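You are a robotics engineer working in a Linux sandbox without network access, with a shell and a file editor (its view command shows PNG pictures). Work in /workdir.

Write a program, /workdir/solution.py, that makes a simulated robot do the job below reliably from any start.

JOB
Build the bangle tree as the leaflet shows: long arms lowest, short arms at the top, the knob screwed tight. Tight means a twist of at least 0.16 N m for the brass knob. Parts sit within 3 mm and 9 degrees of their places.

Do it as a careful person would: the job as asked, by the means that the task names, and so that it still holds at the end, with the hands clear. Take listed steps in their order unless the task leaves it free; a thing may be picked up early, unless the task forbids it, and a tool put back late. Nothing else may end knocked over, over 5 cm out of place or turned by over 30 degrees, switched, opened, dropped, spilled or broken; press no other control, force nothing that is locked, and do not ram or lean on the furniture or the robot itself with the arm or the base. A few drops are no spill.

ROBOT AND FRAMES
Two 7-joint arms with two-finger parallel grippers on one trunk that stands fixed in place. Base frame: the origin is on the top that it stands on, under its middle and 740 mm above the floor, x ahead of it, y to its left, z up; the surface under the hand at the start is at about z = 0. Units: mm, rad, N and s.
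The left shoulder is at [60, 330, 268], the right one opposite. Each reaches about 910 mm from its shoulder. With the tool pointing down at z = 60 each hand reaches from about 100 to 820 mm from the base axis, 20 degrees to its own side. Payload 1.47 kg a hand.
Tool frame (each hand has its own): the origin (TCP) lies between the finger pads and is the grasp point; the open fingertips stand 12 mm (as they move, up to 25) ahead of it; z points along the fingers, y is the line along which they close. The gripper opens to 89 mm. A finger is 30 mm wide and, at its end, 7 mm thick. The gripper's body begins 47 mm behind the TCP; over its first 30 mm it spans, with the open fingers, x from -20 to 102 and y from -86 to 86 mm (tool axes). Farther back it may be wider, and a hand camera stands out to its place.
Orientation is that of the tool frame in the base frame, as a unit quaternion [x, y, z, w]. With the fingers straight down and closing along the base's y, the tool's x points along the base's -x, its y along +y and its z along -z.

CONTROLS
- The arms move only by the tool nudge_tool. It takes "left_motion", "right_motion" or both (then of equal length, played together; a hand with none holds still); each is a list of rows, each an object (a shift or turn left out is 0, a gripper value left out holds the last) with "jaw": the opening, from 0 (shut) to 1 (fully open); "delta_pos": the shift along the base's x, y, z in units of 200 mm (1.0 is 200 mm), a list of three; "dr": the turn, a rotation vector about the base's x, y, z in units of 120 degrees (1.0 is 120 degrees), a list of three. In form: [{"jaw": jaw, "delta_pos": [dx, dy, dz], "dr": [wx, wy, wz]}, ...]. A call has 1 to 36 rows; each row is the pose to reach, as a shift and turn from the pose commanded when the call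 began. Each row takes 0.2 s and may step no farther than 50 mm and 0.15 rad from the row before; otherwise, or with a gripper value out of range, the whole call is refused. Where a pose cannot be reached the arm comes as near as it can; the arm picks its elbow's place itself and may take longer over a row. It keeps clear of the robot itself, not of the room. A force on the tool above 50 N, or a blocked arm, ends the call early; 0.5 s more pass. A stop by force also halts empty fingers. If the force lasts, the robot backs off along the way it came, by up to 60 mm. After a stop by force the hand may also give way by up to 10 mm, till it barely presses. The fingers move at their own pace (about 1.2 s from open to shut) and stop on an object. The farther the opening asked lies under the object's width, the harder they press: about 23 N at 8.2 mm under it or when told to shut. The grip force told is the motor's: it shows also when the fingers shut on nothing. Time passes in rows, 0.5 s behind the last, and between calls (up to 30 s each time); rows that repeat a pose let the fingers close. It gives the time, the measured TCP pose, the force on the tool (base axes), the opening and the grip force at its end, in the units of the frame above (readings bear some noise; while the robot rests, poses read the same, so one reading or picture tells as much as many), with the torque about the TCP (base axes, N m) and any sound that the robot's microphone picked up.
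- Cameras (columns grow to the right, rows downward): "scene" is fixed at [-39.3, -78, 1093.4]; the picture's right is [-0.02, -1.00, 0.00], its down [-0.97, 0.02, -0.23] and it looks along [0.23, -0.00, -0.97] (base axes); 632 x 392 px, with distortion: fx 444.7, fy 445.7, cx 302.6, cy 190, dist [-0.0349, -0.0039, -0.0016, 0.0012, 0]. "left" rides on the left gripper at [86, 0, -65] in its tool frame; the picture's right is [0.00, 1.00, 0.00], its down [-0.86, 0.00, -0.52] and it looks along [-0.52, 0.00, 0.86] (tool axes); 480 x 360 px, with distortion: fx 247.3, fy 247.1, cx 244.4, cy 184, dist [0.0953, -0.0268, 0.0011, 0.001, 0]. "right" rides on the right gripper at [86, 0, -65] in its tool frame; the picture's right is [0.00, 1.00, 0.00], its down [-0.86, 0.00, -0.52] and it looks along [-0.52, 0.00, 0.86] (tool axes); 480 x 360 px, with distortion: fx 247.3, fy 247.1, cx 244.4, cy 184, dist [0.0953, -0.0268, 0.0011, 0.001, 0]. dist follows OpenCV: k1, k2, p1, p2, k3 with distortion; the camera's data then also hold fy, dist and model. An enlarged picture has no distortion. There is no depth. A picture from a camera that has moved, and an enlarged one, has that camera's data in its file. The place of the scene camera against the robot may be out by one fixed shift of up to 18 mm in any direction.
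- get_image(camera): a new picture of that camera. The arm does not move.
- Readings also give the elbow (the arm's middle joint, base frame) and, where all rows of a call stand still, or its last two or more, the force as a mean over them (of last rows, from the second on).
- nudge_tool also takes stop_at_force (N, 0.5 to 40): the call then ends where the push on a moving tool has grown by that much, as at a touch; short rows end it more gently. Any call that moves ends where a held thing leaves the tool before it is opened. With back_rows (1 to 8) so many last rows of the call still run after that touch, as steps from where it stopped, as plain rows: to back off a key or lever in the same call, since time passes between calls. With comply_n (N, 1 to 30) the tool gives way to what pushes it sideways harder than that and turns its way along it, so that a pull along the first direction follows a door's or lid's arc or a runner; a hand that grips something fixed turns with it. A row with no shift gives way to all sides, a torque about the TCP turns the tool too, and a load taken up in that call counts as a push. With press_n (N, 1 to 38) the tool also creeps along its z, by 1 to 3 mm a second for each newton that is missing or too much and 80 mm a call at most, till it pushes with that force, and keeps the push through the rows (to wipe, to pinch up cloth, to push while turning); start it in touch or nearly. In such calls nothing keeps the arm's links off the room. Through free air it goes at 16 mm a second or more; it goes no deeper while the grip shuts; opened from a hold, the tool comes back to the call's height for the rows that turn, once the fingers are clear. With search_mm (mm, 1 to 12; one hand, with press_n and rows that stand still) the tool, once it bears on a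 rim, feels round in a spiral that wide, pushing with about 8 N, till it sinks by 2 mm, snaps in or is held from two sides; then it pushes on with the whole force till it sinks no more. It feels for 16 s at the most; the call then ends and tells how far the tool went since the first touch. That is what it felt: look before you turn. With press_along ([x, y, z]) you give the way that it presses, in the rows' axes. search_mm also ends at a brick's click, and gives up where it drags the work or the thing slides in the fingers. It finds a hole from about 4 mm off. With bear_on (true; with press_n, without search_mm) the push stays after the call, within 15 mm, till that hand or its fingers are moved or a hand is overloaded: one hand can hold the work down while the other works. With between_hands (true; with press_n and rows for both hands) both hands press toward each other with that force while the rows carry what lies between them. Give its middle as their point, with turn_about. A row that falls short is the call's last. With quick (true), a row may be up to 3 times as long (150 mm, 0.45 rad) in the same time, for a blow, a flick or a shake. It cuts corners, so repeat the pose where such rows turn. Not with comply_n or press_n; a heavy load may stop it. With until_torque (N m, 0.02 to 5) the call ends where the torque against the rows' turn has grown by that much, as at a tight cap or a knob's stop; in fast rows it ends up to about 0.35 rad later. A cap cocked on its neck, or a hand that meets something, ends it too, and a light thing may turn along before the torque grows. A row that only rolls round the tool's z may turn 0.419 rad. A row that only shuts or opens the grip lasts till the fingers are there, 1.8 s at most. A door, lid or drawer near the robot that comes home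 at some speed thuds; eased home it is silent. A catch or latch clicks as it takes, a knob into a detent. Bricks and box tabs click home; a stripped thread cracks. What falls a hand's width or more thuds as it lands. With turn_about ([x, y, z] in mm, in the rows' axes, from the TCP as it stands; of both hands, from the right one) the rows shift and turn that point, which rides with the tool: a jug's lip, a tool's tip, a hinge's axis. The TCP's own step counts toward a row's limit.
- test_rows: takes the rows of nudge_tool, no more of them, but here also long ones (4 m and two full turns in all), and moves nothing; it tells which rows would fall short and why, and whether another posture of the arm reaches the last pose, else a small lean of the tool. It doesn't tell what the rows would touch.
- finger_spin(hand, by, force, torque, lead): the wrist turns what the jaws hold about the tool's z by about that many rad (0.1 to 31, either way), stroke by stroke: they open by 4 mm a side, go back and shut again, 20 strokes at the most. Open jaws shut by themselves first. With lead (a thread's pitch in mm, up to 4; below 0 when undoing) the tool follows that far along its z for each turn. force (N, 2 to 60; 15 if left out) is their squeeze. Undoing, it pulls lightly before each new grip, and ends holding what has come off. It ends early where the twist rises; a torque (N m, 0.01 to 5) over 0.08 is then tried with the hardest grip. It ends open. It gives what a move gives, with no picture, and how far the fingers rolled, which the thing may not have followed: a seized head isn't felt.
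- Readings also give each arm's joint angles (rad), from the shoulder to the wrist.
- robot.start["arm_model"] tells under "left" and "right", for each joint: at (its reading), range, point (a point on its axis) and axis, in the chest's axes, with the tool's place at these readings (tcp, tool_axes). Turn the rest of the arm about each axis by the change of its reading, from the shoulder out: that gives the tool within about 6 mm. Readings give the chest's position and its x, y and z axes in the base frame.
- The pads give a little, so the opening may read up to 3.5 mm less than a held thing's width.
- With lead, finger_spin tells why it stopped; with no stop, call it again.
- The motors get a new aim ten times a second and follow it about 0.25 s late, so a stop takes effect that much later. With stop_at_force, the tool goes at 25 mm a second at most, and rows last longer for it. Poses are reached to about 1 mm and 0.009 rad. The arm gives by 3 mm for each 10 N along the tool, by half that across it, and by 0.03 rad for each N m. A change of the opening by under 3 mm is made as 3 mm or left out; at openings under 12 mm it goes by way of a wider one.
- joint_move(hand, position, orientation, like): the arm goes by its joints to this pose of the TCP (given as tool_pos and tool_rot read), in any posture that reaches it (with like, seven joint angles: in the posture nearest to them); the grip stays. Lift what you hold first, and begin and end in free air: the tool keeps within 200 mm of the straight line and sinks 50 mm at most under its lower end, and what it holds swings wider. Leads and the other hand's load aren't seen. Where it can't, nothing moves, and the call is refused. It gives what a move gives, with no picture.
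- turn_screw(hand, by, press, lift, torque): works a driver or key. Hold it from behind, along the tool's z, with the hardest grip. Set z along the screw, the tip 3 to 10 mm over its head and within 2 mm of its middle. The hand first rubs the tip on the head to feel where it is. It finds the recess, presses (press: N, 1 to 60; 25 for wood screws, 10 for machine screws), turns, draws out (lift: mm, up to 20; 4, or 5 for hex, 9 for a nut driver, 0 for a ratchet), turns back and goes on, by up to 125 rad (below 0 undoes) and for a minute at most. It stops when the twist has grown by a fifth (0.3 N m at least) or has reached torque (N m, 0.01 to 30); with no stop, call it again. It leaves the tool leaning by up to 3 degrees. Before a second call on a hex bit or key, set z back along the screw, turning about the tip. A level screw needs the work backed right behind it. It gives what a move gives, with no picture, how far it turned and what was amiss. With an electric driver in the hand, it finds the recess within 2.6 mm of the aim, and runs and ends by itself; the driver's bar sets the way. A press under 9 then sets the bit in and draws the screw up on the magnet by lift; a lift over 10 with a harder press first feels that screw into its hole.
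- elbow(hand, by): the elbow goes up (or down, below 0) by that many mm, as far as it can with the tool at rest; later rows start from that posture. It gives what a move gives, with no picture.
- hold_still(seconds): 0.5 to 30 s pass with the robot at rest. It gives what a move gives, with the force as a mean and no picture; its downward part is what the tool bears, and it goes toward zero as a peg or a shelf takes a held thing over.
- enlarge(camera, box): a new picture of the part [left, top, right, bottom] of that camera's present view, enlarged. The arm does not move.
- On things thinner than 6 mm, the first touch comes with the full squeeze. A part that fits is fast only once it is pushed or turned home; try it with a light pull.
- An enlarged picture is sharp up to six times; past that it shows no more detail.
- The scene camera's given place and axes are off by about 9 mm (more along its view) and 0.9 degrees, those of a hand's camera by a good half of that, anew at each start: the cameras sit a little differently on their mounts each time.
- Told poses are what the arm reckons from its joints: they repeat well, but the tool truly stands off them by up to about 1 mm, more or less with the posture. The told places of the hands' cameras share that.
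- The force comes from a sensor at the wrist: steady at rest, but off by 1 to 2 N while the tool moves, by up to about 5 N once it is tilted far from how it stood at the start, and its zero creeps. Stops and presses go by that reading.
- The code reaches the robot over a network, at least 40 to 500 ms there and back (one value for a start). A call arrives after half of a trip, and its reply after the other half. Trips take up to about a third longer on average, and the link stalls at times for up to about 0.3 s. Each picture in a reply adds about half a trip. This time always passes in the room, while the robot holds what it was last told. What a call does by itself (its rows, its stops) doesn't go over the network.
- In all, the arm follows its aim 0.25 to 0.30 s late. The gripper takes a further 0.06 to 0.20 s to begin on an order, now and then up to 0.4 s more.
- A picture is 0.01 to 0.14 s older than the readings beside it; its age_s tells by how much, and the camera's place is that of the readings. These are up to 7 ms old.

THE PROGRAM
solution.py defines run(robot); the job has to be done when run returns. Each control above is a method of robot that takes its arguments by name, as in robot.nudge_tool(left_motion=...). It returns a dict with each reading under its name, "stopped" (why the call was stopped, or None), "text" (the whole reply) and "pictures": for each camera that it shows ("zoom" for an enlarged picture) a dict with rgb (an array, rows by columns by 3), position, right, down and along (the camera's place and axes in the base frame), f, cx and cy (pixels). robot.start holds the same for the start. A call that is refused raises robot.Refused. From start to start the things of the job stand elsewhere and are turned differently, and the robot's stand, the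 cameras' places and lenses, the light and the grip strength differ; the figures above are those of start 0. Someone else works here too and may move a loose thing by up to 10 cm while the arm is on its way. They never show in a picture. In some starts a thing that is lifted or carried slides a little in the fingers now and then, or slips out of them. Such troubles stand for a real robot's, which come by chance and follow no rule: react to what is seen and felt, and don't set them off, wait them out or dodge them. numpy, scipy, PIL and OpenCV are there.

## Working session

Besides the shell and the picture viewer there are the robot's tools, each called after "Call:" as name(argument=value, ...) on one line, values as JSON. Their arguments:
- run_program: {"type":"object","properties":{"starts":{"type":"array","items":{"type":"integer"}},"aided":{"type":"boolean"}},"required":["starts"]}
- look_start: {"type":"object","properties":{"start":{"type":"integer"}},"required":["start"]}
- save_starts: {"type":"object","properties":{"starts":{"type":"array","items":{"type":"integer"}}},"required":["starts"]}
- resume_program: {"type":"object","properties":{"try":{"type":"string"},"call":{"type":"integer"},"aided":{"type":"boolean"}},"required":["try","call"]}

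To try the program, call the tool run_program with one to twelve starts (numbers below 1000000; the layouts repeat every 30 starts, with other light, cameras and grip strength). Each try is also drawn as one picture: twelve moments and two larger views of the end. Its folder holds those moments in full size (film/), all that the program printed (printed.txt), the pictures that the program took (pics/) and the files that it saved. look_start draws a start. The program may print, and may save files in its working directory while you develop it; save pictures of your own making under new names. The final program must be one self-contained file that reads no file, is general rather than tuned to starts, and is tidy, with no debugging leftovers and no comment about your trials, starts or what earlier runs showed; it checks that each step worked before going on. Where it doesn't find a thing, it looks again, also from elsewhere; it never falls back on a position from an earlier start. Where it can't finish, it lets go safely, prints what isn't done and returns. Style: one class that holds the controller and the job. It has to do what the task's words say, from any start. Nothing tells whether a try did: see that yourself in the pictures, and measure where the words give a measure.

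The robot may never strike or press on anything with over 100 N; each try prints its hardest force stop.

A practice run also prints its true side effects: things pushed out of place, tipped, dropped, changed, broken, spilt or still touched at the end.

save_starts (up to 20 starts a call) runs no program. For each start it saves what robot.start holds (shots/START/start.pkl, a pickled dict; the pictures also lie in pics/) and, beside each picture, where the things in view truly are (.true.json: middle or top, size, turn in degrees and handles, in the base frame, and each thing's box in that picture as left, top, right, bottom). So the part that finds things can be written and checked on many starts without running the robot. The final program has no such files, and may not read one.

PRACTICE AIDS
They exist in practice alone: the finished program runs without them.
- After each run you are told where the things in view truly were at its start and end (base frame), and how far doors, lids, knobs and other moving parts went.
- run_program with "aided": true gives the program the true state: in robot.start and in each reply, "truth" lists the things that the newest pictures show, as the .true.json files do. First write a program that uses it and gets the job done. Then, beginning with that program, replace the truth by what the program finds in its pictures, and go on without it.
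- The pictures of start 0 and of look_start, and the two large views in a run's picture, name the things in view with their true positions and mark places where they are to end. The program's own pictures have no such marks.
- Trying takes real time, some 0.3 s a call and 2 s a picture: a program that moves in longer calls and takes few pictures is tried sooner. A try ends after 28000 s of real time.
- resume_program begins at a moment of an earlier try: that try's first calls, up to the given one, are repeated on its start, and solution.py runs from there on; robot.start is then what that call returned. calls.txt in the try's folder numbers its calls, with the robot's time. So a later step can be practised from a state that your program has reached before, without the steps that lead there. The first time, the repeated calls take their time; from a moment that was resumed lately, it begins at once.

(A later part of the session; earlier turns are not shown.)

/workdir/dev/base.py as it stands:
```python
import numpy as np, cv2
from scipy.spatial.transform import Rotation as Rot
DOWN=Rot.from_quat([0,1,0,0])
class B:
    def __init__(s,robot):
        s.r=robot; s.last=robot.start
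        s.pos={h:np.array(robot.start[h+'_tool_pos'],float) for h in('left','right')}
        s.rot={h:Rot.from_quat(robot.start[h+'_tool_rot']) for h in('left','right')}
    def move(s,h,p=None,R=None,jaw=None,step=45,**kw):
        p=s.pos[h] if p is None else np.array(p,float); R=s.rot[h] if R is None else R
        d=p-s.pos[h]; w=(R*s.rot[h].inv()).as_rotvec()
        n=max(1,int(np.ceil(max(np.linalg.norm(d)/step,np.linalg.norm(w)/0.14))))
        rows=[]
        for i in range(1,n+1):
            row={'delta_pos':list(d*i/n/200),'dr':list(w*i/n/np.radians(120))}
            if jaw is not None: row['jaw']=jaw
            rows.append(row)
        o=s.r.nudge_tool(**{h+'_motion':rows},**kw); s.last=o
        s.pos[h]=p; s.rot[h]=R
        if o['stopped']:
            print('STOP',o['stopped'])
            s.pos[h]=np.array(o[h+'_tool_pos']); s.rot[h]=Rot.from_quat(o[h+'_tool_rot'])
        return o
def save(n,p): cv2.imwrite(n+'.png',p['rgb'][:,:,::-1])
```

```bash
cd /workdir; ls -R runs/004_start0; cat runs/004_start0/calls.txt; head -60 runs/004_start0/printed.txt; cd runs/004_start0/pics; python3 -c "
import cv2,glob,numpy as np
f=sorted(glob.glob('*zoom*.png')); print(f)
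im=[cv2.imread(x) for x in f]
a=np.vstack([np.hstack([im[0],im[2],im[4]]),np.hstack([im[1],im[3],im[5]])])
cv2.imwrite('/workdir/pics/leaf.png',a[::-1,::-1])
"
```

```text
runs/004_start0:
calls.txt
film
film.png
pics
printed.txt
solution.py

runs/004_start0/film:
00_0s.png
01_0s.png
02_0s.png
03_5s.png
04_5s.png
05_5s.png
06_5s.png
07_5s.png
08_5s.png
09_6s.png
10_6s.png
11_6s.png

runs/004_start0/pics:
000_left.json
000_left.png
000_right.json
000_right.png
000_scene.json
000_scene.png
003_right.json
003_right.png
004_zoom.json
004_zoom.png
005_zoom.json
005_zoom.png
006_zoom.json
006_zoom.png
007_zoom.json
007_zoom.png
008_zoom.json
008_zoom.png
010_zoom.json
010_zoom.png
011_zoom.json
011_zoom.png
1 1.9 s nudge_tool
2 3.4 s nudge_tool
3 3.7 s get_image
4 4.0 s enlarge
5 4.3 s enlarge
6 4.6 s enlarge
7 4.9 s enlarge
8 5.2 s enlarge
9 5.5 s enlarge
10 5.8 s enlarge
time_s: 1.9
left_tool_pos: [299.9, 299.6, 337.8]
left_tool_rot: [-0.001, 1.0, -0.001, 0.0]
left_contact_force: [0.1, -0.1, 0.1]
left_moment: [0.01, 0.01, 0.0]
left_opening: 88.8
left_finger_force: 0.0
left_joint angles: [0.614, -0.866, -0.29, 2.377, -0.218, 1.607, -2.724]
left_elbow: [-87.0, 451.7, 495.9]
right_tool_pos: [384.1, -257.5, 347.5]
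right_tool_rot: [-0.001, 1.0, 0.0, 0.0]
right_contact_force: [-0.1, -0.2, -0.1]
right_moment: [0.03, -0.01, 0.0]
right_opening: 88.8
right_finger_force: 0.1
right_joint angles: [1.302, -0.749, -0.714, 2.135, -0.463, 1.614, -2.429]
right_elbow: [47.9, -502.9, 509.9]
left joints allow a turn about the tool's z of: [1.92, -6.283]
chest position: [0.1, 0.1, 268.0]
chest axes: [[1.0, 0.0001, 0.0], [-0.0001, 1.0, 0.0], [0.0, 0.0, 1.0]]
dict_keys(['stopped', 'text', 'time_s', 'left_tool_pos', 'left_tool_rot', 'left_contact_force', 'left_moment', 'left_opening', 'left_finger_force', 'left_joint angles', 'left_elbow', 'right_tool_pos', 'right_tool_rot', 'right_contact_force', 'right_moment', 'right_opening', 'right_finger_force', 'right_joint angles', 'right_elbow', "left joints allow a turn about the tool's z of", 'chest position', 'chest axes', 'truth', 'pictures']) dict_keys([])
time_s: 3.4
left_tool_pos: [299.9, 299.7, 337.8]
left_tool_rot: [-0.001, 1.0, 0.0, 0.0]
left_contact_force: [0.0, -0.1, 0.1]
left_moment: [0.02, 0.0, 0.0]
left_opening: 88.8
left_finger_force: 0.1
left_joint angles: [0.614, -0.866, -0.29, 2.377, -0.22, 1.607, -2.724]
left_elbow: [-87.0, 451.7, 495.9]
right_tool_pos: [419.8, -90.2, 329.5]
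right_tool_rot: [-0.002, 0.992, 0.0, 0.128]
right_contact_force: [0.1, 0.1, -0.7]
right_moment: [0.0, 0.0, 0.0]
right_opening: 88.8
right_finger_force: 0.1
right_joint angles: [1.459, -0.426, -0.653, 2.124, -0.473, 1.215, -2.182]
right_elbow: [82.1, -416.1, 551.9]
right joints allow a turn about the tool's z of: [5.585, -1.396]
chest position: [0.1, 0.1, 268.0]
chest axes: [[1.0, 0.0001, 0.0], [-0.0001, 1.0, 0.0], [0.0, 0.0, 1.0]]
taken
{'position': array([319.3, -91.3, 370.9]), 'right': array([-0.003 ,  1.    ,  0.0036]), 'down': array([ 6.949e-01, -4.000e-04,  7.191e-01]), 'along': array([ 0.7191,  0.0047, -0.6949]), 'f': 820.2, 'cx': 544.6, 'cy': 371.4, 'age_s': 0.05, 'rgb': (358, 480, 3)}
{'position': array([319.3, -91.4, 370.9]), 'right': array([-0.0031,  1.    ,  0.0037]), 'down': array([ 6.95e-01, -5.00e-04,  7.19e-01]), 'along': array([ 0.719 ,  0.0049, -0.6949]), 'f': 814.3, 'cx': 542.5, 'cy': 78.8, 'age_s': 0.027, 'rgb': (358, 480, 3)}
{'position': array([319.3, -91.4, 370.9]), 'right': array([-0.003 ,  1.    ,  0.0038]), 'down': array([ 6.95e-01, -6.00e-04,  7.19e-01]), 'along': array([ 0.719 ,  0.0049, -0.695 ]), 'f': 819.0, 'cx': 221.7, 'cy': 371.4, 'age_s': 0.05, 'rgb': (358, 480, 3)}
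{'position': array([319.3, -91.4, 370.9]), 'right': array([-0.003 ,  1.    ,  0.0038]), 'down': array([ 6.949e-01, -6.000e-04,  7.191e-01]), 'along': array([ 0.7191,  0.0048, -0.6949]), 'f': 812.6, 'cx': 222.1, 'cy': 78.9, 'age_s': 0.037, 'rgb': (358, 480, 3)}
{'position': array([319.4, -91.4, 370.9]), 'right': array([-0.003 ,  1.    ,  0.0037]), 'down': array([ 6.949e-01, -6.000e-04,  7.191e-01]), 'along': array([ 0.7191,  0.0048, -0.6949]), 'f': 821.5, 'cx': -99.4, 'cy': 371.5, 'age_s': 0.047, 'rgb': (358, 480, 3)}
{'position': array([319.4, -91.4, 370.9]), 'right': array([-0.0029,  1.    ,  0.0037]), 'down': array([ 6.949e-01, -6.000e-04,  7.191e-01]), 'along': array([ 0.7191,  0.0048, -0.6949]), 'f': 815.5, 'cx': -97.3, 'cy': 78.9, 'age_s': 0.047, 'rgb': (358, 480, 3)}
3.30 times; it has an f, cx and cy of its own
{'position': array([ -39.3,  -78. , 1093.4]), 'right': array([-0.0216, -0.9998,  0.    ]), 'down': array([-0.9733,  0.0211, -0.2284]), 'along': array([ 0.2283, -0.0049, -0.9736]), 'f': 1395.5, 'cx': 277.2, 'cy': 634.9, 'age_s': 0.048, 'rgb': (389, 632, 3)}
['004_zoom.png', '005_zoom.png', '006_zoom.png', '007_zoom.png', '008_zoom.png', '010_zoom.png', '011_zoom.png']
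```

View /workdir/pics/leaf.png

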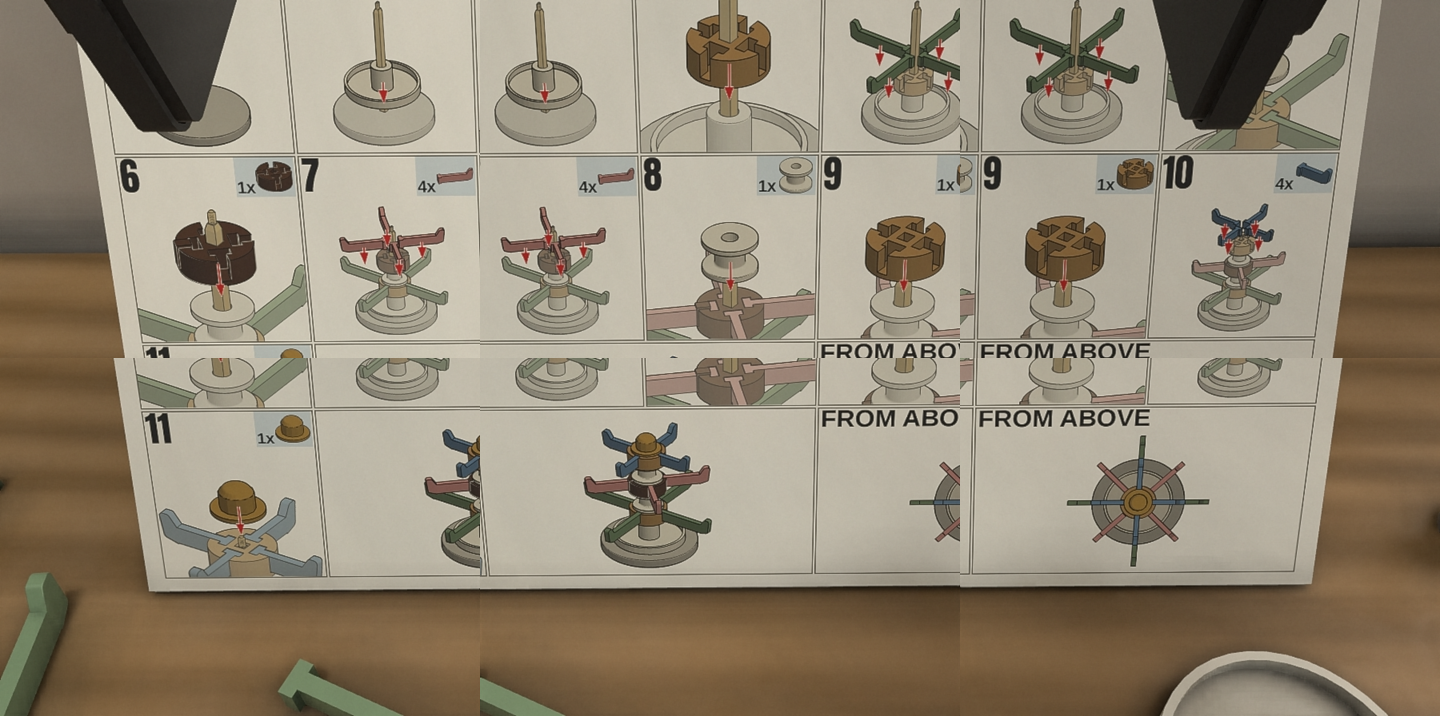

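View /workdir/runs/004_start0/film.png

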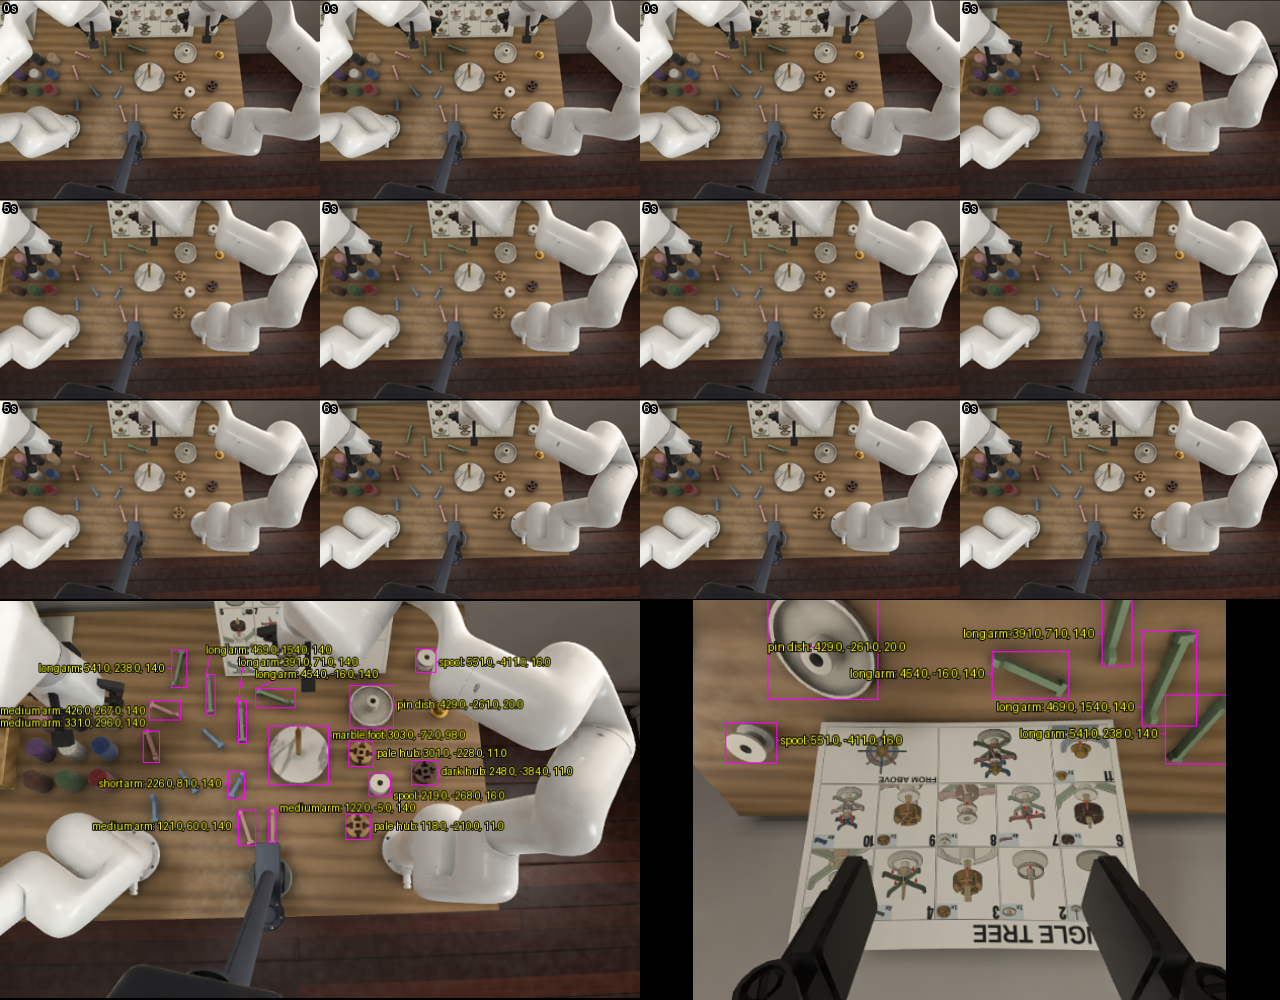

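```bash
cd /workdir; cat >> dev/base.py <<'E'
import pickle
CAMP=np.array([86,0,-65.]); CAMA=np.array([-0.5166,0,0.8562])
def look_pose(target,dist,yaw,pitch):
    """tool pose so the camera looks at target from dist; pitch=0: camera looks straight down; yaw about z"""
    R=Rot.from_euler('z',yaw,degrees=True)*Rot.from_euler('y',31.1-pitch,degrees=True)*DOWN
    c=np.array(target,float)-R.apply(CAMA)*dist
    return c-R.apply(CAMP),R
def proj(p,X):
    d=np.array(X,float)-p['position']; z=d@p['along']
    x=d@p['right']/z; y=d@p['down']/z
    if 'dist' in p:
        k1,k2,p1,p2,k3=p['dist']; r2=x*x+y*y; g=1+k1*r2+k2*r2*r2
        x,y=x*g+2*p1*x*y+p2*(r2+2*x*x),y*g+p1*(r2+2*y*y)+2*p2*x*y
    return np.array([p['f']*x+p['cx'],p.get('fy',p['f'])*y+p['cy']]),z
E
cat dev/base.py > solution.py; cat >> solution.py <<'E'
def run(robot):
    b=B(robot); store={}
    def shot(h,name,X,size):
        p=robot.get_image(camera=h)['pictures'][h]
        uv,z=proj(p,X); w=max(40,size/z*p['f']/2); hh=w*0.75
        box=[uv[0]-w,uv[1]-hh,uv[0]+w,uv[1]+hh]
        o=robot.enlarge(camera=h,box=[float(x) for x in box]); q=o['pictures']['zoom']
        store[name]=(p,q,o[h+'_tool_pos'],o[h+'_tool_rot']); save(name,q); print(name,o['text'],q['f'],o[h+'_tool_pos'])
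    o=b.move('left',[300,300,338])
    o=b.move('right',[420,-90,380],Rot.from_euler('y',-5,degrees=True)*DOWN)
    o=b.move('right',[400,-90,400],Rot.from_euler('y',-15,degrees=True)*DOWN)
    robot.get_image(camera='right')
    for i in range(3):
        o=robot.enlarge(camera='right',box=[120+i*80,170,120+i*80+100,245]); save(f'leaf{i}',o['pictures']['zoom'])
    # post
    for k,(yaw,pitch) in enumerate([(0,0),(0,31),(30,55)]):
        p,R=look_pose([303,-72,185],200,yaw,pitch); print(p)
        b.move('right',p,R); shot('right',f'post{k}',[303,-72,180],50)
        shot('right',f'foot{k}',[303,-72,60],200)
    for n,X,sz in [('pale',[301,-228,22],80),('dark',[248,-384,22],80),('spool',[219,-268,32],80),('dish',[429,-261,20],160),('knob',[410,-435,15],90)]:
        for k,(yaw,pitch) in enumerate([(0,0),(0,40)]):
            p,R=look_pose(X,260,yaw,pitch)
            b.move('right',[*b.pos['right'][:2],max(260,b.pos['right'][2])]) if k==0 and n=='pale' else None
            if k==0 and n=='pale': b.move('right',[p[0],p[1],260],R)
            b.move('right',p,R); shot('right',f'{n}{k}',X,sz)
    b.move('right',[384,-300,340],DOWN)
    for n,X,sz in [('long',[391,71,14],140),('med',[426,267,14],120),('short',[226,81,14],100)]:
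        for k,(yaw,pitch) in enumerate([(0,0),(0,40),(-70,45)]):
            p,R=look_pose(X,300,yaw,pitch)
            b.move('left',p,R); shot('left',f'{n}{k}',X,sz)
    pickle.dump(store,open('store.pkl','wb'))
E
```

```text
(no output)
```

Call:
run_program(starts=[0], aided=true)

```text
start 0: the program crashed; ended at 10 s after 10 calls; force stops 0; side effects: none; picture: runs/005_start0/film.png
truly, at the start (base frame, mm): marble foot middle [303.0, -72.0, 98.0], turned 58.0 degrees; pin dish middle [429.0, -261.0, 20.0], turned 165.0 degrees; pale hub middle [118.0, -210.0, 11.0], turned 179.0 degrees; long arm middle [454.0, -16.0, 14.0], turned -113.0 degrees; long arm middle [391.0, 71.0, 14.0], turned 3.0 degrees; long arm middle [469.0, 154.0, 14.0], turned 4.0 degrees; long arm middle [541.0, 238.0, 14.0], turned 171.0 degrees; spool middle [551.0, -411.0, 16.0], turned -8.0 degrees; dark hub middle [248.0, -384.0, 11.0], turned 7.0 degrees; medium arm middle [426.0, 267.0, 14.0], turned -115.0 degrees; medium arm middle [331.0, 296.0, 14.0], turned -159.0 degrees; medium arm middle [122.0, -5.0, 14.0], turned -1.0 degrees; medium arm middle [121.0, 60.0, 14.0], turned 18.0 degrees; spool middle [219.0, -268.0, 16.0], turned -12.0 degrees; pale hub middle [301.0, -228.0, 11.0], turned 79.0 degrees; short arm middle [226.0, 81.0, 14.0], turned -29.0 degrees
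truly, at the end (base frame, mm): marble foot middle [303.0, -72.0, 98.0], turned 58.0 degrees; pin dish middle [429.0, -261.0, 20.0], turned 165.0 degrees; pale hub middle [118.0, -210.0, 11.0], turned 179.0 degrees; long arm middle [454.0, -16.0, 14.0], turned -113.0 degrees; long arm middle [391.0, 71.0, 14.0], turned 3.0 degrees; long arm middle [469.0, 154.0, 14.0], turned 4.0 degrees; long arm middle [541.0, 238.0, 14.0], turned 171.0 degrees; spool middle [551.0, -411.0, 16.0], turned -8.0 degrees; dark hub middle [248.0, -384.0, 11.0], turned 7.0 degrees; medium arm middle [426.0, 267.0, 14.0], turned -115.0 degrees; medium arm middle [331.0, 296.0, 14.0], turned -159.0 degrees; medium arm middle [122.0, -5.0, 14.0], turned -1.0 degrees; medium arm middle [121.0, 60.0, 14.0], turned 18.0 degrees; spool middle [219.0, -268.0, 16.0], turned -12.0 degrees; pale hub middle [301.0, -228.0, 11.0], turned 79.0 degrees; short arm middle [226.0, 81.0, 14.0], turned -29.0 degrees
[343.04595495 -72.         284.91617232]
Traceback (most recent call last):
  File "solution.py", line 56, in run
    b.move('right',p,R); shot('right',f'post{k}',[303,-72,180],50)
                         ~~~~^^^^^^^^^^^^^^^^^^^^^^^^^^^^^^^^^^^^^
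  File "solution.py", line 46, in shot
    store[name]=(p,q,o[h+'_tool_pos'],o[h+'_tool_rot']); save(name,q); print(name,o['text'],q['f'],o[h+'_tool_pos'])
                     ~^^^^^^^^^^^^^^^
KeyError: 'right_tool_pos'
```

```bash
cd /workdir; sed -i "s/store\[name\]=(p,q,o\[h+'_tool_pos'\],o\[h+'_tool_rot'\]); save(name,q); print(name,o\['text'\],q\['f'\],o\[h+'_tool_pos'\])/o=b.last; store[name]=(p,q,o[h+'_tool_pos'],o[h+'_tool_rot']); save(name,q); print(name,q['f'],o[h+'_tool_pos'])/" solution.py; sed -i "s/p=robot.get_image(camera=h)\['pictures'\]\[h\]/g=robot.get_image(camera=h); p=g['pictures'][h]; print(g.keys(),g['text'])/" solution.py; grep -n "store\[name" solution.py
```

```text
46:        o=b.last; store[name]=(p,q,o[h+'_tool_pos'],o[h+'_tool_rot']); save(name,q); print(name,q['f'],o[h+'_tool_pos'])
```

Call:
run_program(starts=[0], aided=true)

```text
start 0: the program ran to its end; ended at 78 s after 82 calls; force stops 0; side effects: none; picture: runs/006_start0/film.png
truly, at the start (base frame, mm): marble foot middle [303.0, -72.0, 98.0], turned 58.0 degrees; pin dish middle [429.0, -261.0, 20.0], turned 165.0 degrees; pale hub middle [118.0, -210.0, 11.0], turned 179.0 degrees; long arm middle [454.0, -16.0, 14.0], turned -113.0 degrees; long arm middle [391.0, 71.0, 14.0], turned 3.0 degrees; long arm middle [469.0, 154.0, 14.0], turned 4.0 degrees; long arm middle [541.0, 238.0, 14.0], turned 171.0 degrees; spool middle [551.0, -411.0, 16.0], turned -8.0 degrees; dark hub middle [248.0, -384.0, 11.0], turned 7.0 degrees; medium arm middle [426.0, 267.0, 14.0], turned -115.0 degrees; medium arm middle [331.0, 296.0, 14.0], turned -159.0 degrees; medium arm middle [122.0, -5.0, 14.0], turned -1.0 degrees; medium arm middle [121.0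, 60.0, 14.0], turned 18.0 degrees; spool middle [219.0, -268.0, 16.0], turned -12.0 degrees; pale hub middle [301.0, -228.0, 11.0], turned 79.0 degrees; short arm middle [226.0, 81.0, 14.0], turned -29.0 degrees
truly, at the end (base frame, mm): marble foot middle [303.0, -72.0, 98.0], turned 58.0 degrees; pin dish middle [429.0, -261.0, 20.0], turned 165.0 degrees; pale hub middle [118.0, -210.0, 11.0], turned 179.0 degrees; long arm middle [454.0, -16.0, 14.0], turned -113.0 degrees; long arm middle [391.0, 71.0, 14.0], turned 3.0 degrees; long arm middle [469.0, 154.0, 14.0], turned 4.0 degrees; long arm middle [541.0, 238.0, 14.0], turned 171.0 degrees; spool middle [551.0, -411.0, 16.0], turned -8.0 degrees; dark hub middle [248.0, -384.0, 11.0], turned 7.0 degrees; medium arm middle [426.0, 267.0, 14.0], turned -115.0 degrees; medium arm middle [331.0, 296.0, 14.0], turned -159.0 degrees; medium arm middle [122.0, -5.0, 14.0], turned -1.0 degrees; medium arm middle [121.0, 60.0, 14.0], turned 18.0 degrees; spool middle [219.0, -268.0, 16.0], turned -12.0 degrees; pale hub middle [301.0, -228.0, 11.0], turned 79.0 degrees; short arm middle [226.0, 81.0, 14.0], turned -29.0 degrees
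ext', 'taken', 'truth', 'pictures']) taken
post1 1477.8 [286.2, -72.0, 290.9]
dict_keys(['stopped', 'text', 'taken', 'truth', 'pictures']) taken
foot1 744.8 [286.2, -72.0, 290.9]
[ 252.01091779 -101.43856034  275.11328792]
dict_keys(['stopped', 'text', 'taken', 'truth', 'pictures']) taken
post2 1477.8 [252.1, -101.5, 274.3]
dict_keys(['stopped', 'text', 'taken', 'truth', 'pictures']) taken
foot2 662.4 [252.1, -101.5, 274.3]
dict_keys(['stopped', 'text', 'taken', 'truth', 'pictures']) taken
pale0 1477.8 [341.0, -228.1, 181.5]
dict_keys(['stopped', 'text', 'taken', 'truth', 'pictures']) taken
pale1 1477.8 [229.0, -228.0, 169.4]
dict_keys(['stopped', 'text', 'taken', 'truth', 'pictures']) taken
dark0 1477.8 [287.7, -384.3, 181.6]
dict_keys(['stopped', 'text', 'taken', 'truth', 'pictures']) taken
dark1 1477.8 [220.3, -384.1, 174.5]
dict_keys(['stopped', 'text', 'taken', 'truth', 'pictures']) taken
spool0 1477.8 [304.3, -267.9, 196.5]
dict_keys(['stopped', 'text', 'taken', 'truth', 'pictures']) taken
spool1 1477.8 [202.0, -268.5, 185.2]
STOP stopped in row 8 (right hand): the arm was blocked (hand on something outside); the commanded pose is now the measured one
dict_keys(['stopped', 'text', 'taken', 'truth', 'pictures']) taken
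dish0 860.7 [504.4, -263.1, 190.3]
dict_keys(['stopped', 'text', 'taken', 'truth', 'pictures']) taken
dish1 782.9 [356.4, -261.3, 168.3]
dict_keys(['stopped', 'text', 'taken', 'truth', 'pictures']) taken
knob0 1386.2 [450.2, -435.3, 175.4]
dict_keys(['stopped', 'text', 'taken', 'truth', 'pictures']) taken
knob1 1382.7 [337.7, -434.3, 163.3]
dict_keys(['stopped', 'text', 'taken', 'truth', 'pictures']) taken
long0 1028.7 [430.5, 70.6, 214.6]
dict_keys(['stopped', 'text', 'taken', 'truth', 'pictures']) taken
long1 1024.0 [293.1, 69.9, 192.5]
dict_keys(['stopped', 'text', 'taken', 'truth', 'pictures']) taken
long2 1022.2 [352.0, 175.7, 182.4]
dict_keys(['stopped', 'text', 'taken', 'truth', 'pictures']) taken
med0 1197.4 [466.1, 265.4, 213.9]
dict_keys(['stopped', 'text', 'taken', 'truth', 'pictures']) taken
med1 1198.7 [327.6, 266.3, 193.0]
dict_keys(['stopped', 'text', 'taken', 'truth', 'pictures']) taken
med2 1157.8 [370.3, 343.9, 186.6]
dict_keys(['stopped', 'text', 'taken', 'truth', 'pictures']) taken
short0 1464.2 [249.0, 51.4, 216.8]
dict_keys(['stopped', 'text', 'taken', 'truth', 'pictures']) taken
short1 1479.8 [112.3, 50.8, 196.3]
dict_keys(['stopped', 'text', 'taken', 'truth', 'pictures']) taken
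short2 1382.7 [171.3, 157.2, 186.3]
```

```bash
cd /workdir; cat > dev/tile.py <<'E'
import cv2,sys,numpy as np
out,cols=sys.argv[1],int(sys.argv[2]); fs=sys.argv[3:]
ims=[cv2.imread(f) for f in fs]
H=max(i.shape[0] for i in ims); W=max(i.shape[1] for i in ims)
T=[]
for f,i in zip(fs,ims):
    c=np.zeros((H,W,3),np.uint8); c[:i.shape[0],:i.shape[1]]=i
    cv2.putText(c,f.split('/')[-1][:-4],(4,16),0,0.55,(0,255,255),1); T.append(c)
while len(T)%cols: T.append(np.zeros_like(T[0]))
cv2.imwrite(out,np.vstack([np.hstack(T[i:i+cols]) for i in range(0,len(T),cols)]))
E
R=runs/006_start0; ls $R; python3 dev/tile.py pics/a.png 3 $R/leaf{0,1,2}.png $R/post{0,1,2}.png $R/foot{0,1,2}.png;  python3 dev/tile.py pics/b.png 3 $R/{pale0,pale1,dark0,dark1,spool0,spool1,dish0,dish1,knob0,knob1}.png; python3 dev/tile.py pics/c.png 3 $R/{long,med,short}{0,1,2}.png
```

```text
calls.txt
dark0.png
dark1.png
dish0.png
dish1.png
film
film.png
foot0.png
foot1.png
foot2.png
knob0.png
knob1.png
leaf0.png
leaf1.png
leaf2.png
long0.png
long1.png
long2.png
med0.png
med1.png
med2.png
pale0.png
pale1.png
pics
post0.png
post1.png
post2.png
printed.txt
short0.png
short1.png
short2.png
solution.py
spool0.png
spool1.png
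store.pkl
```

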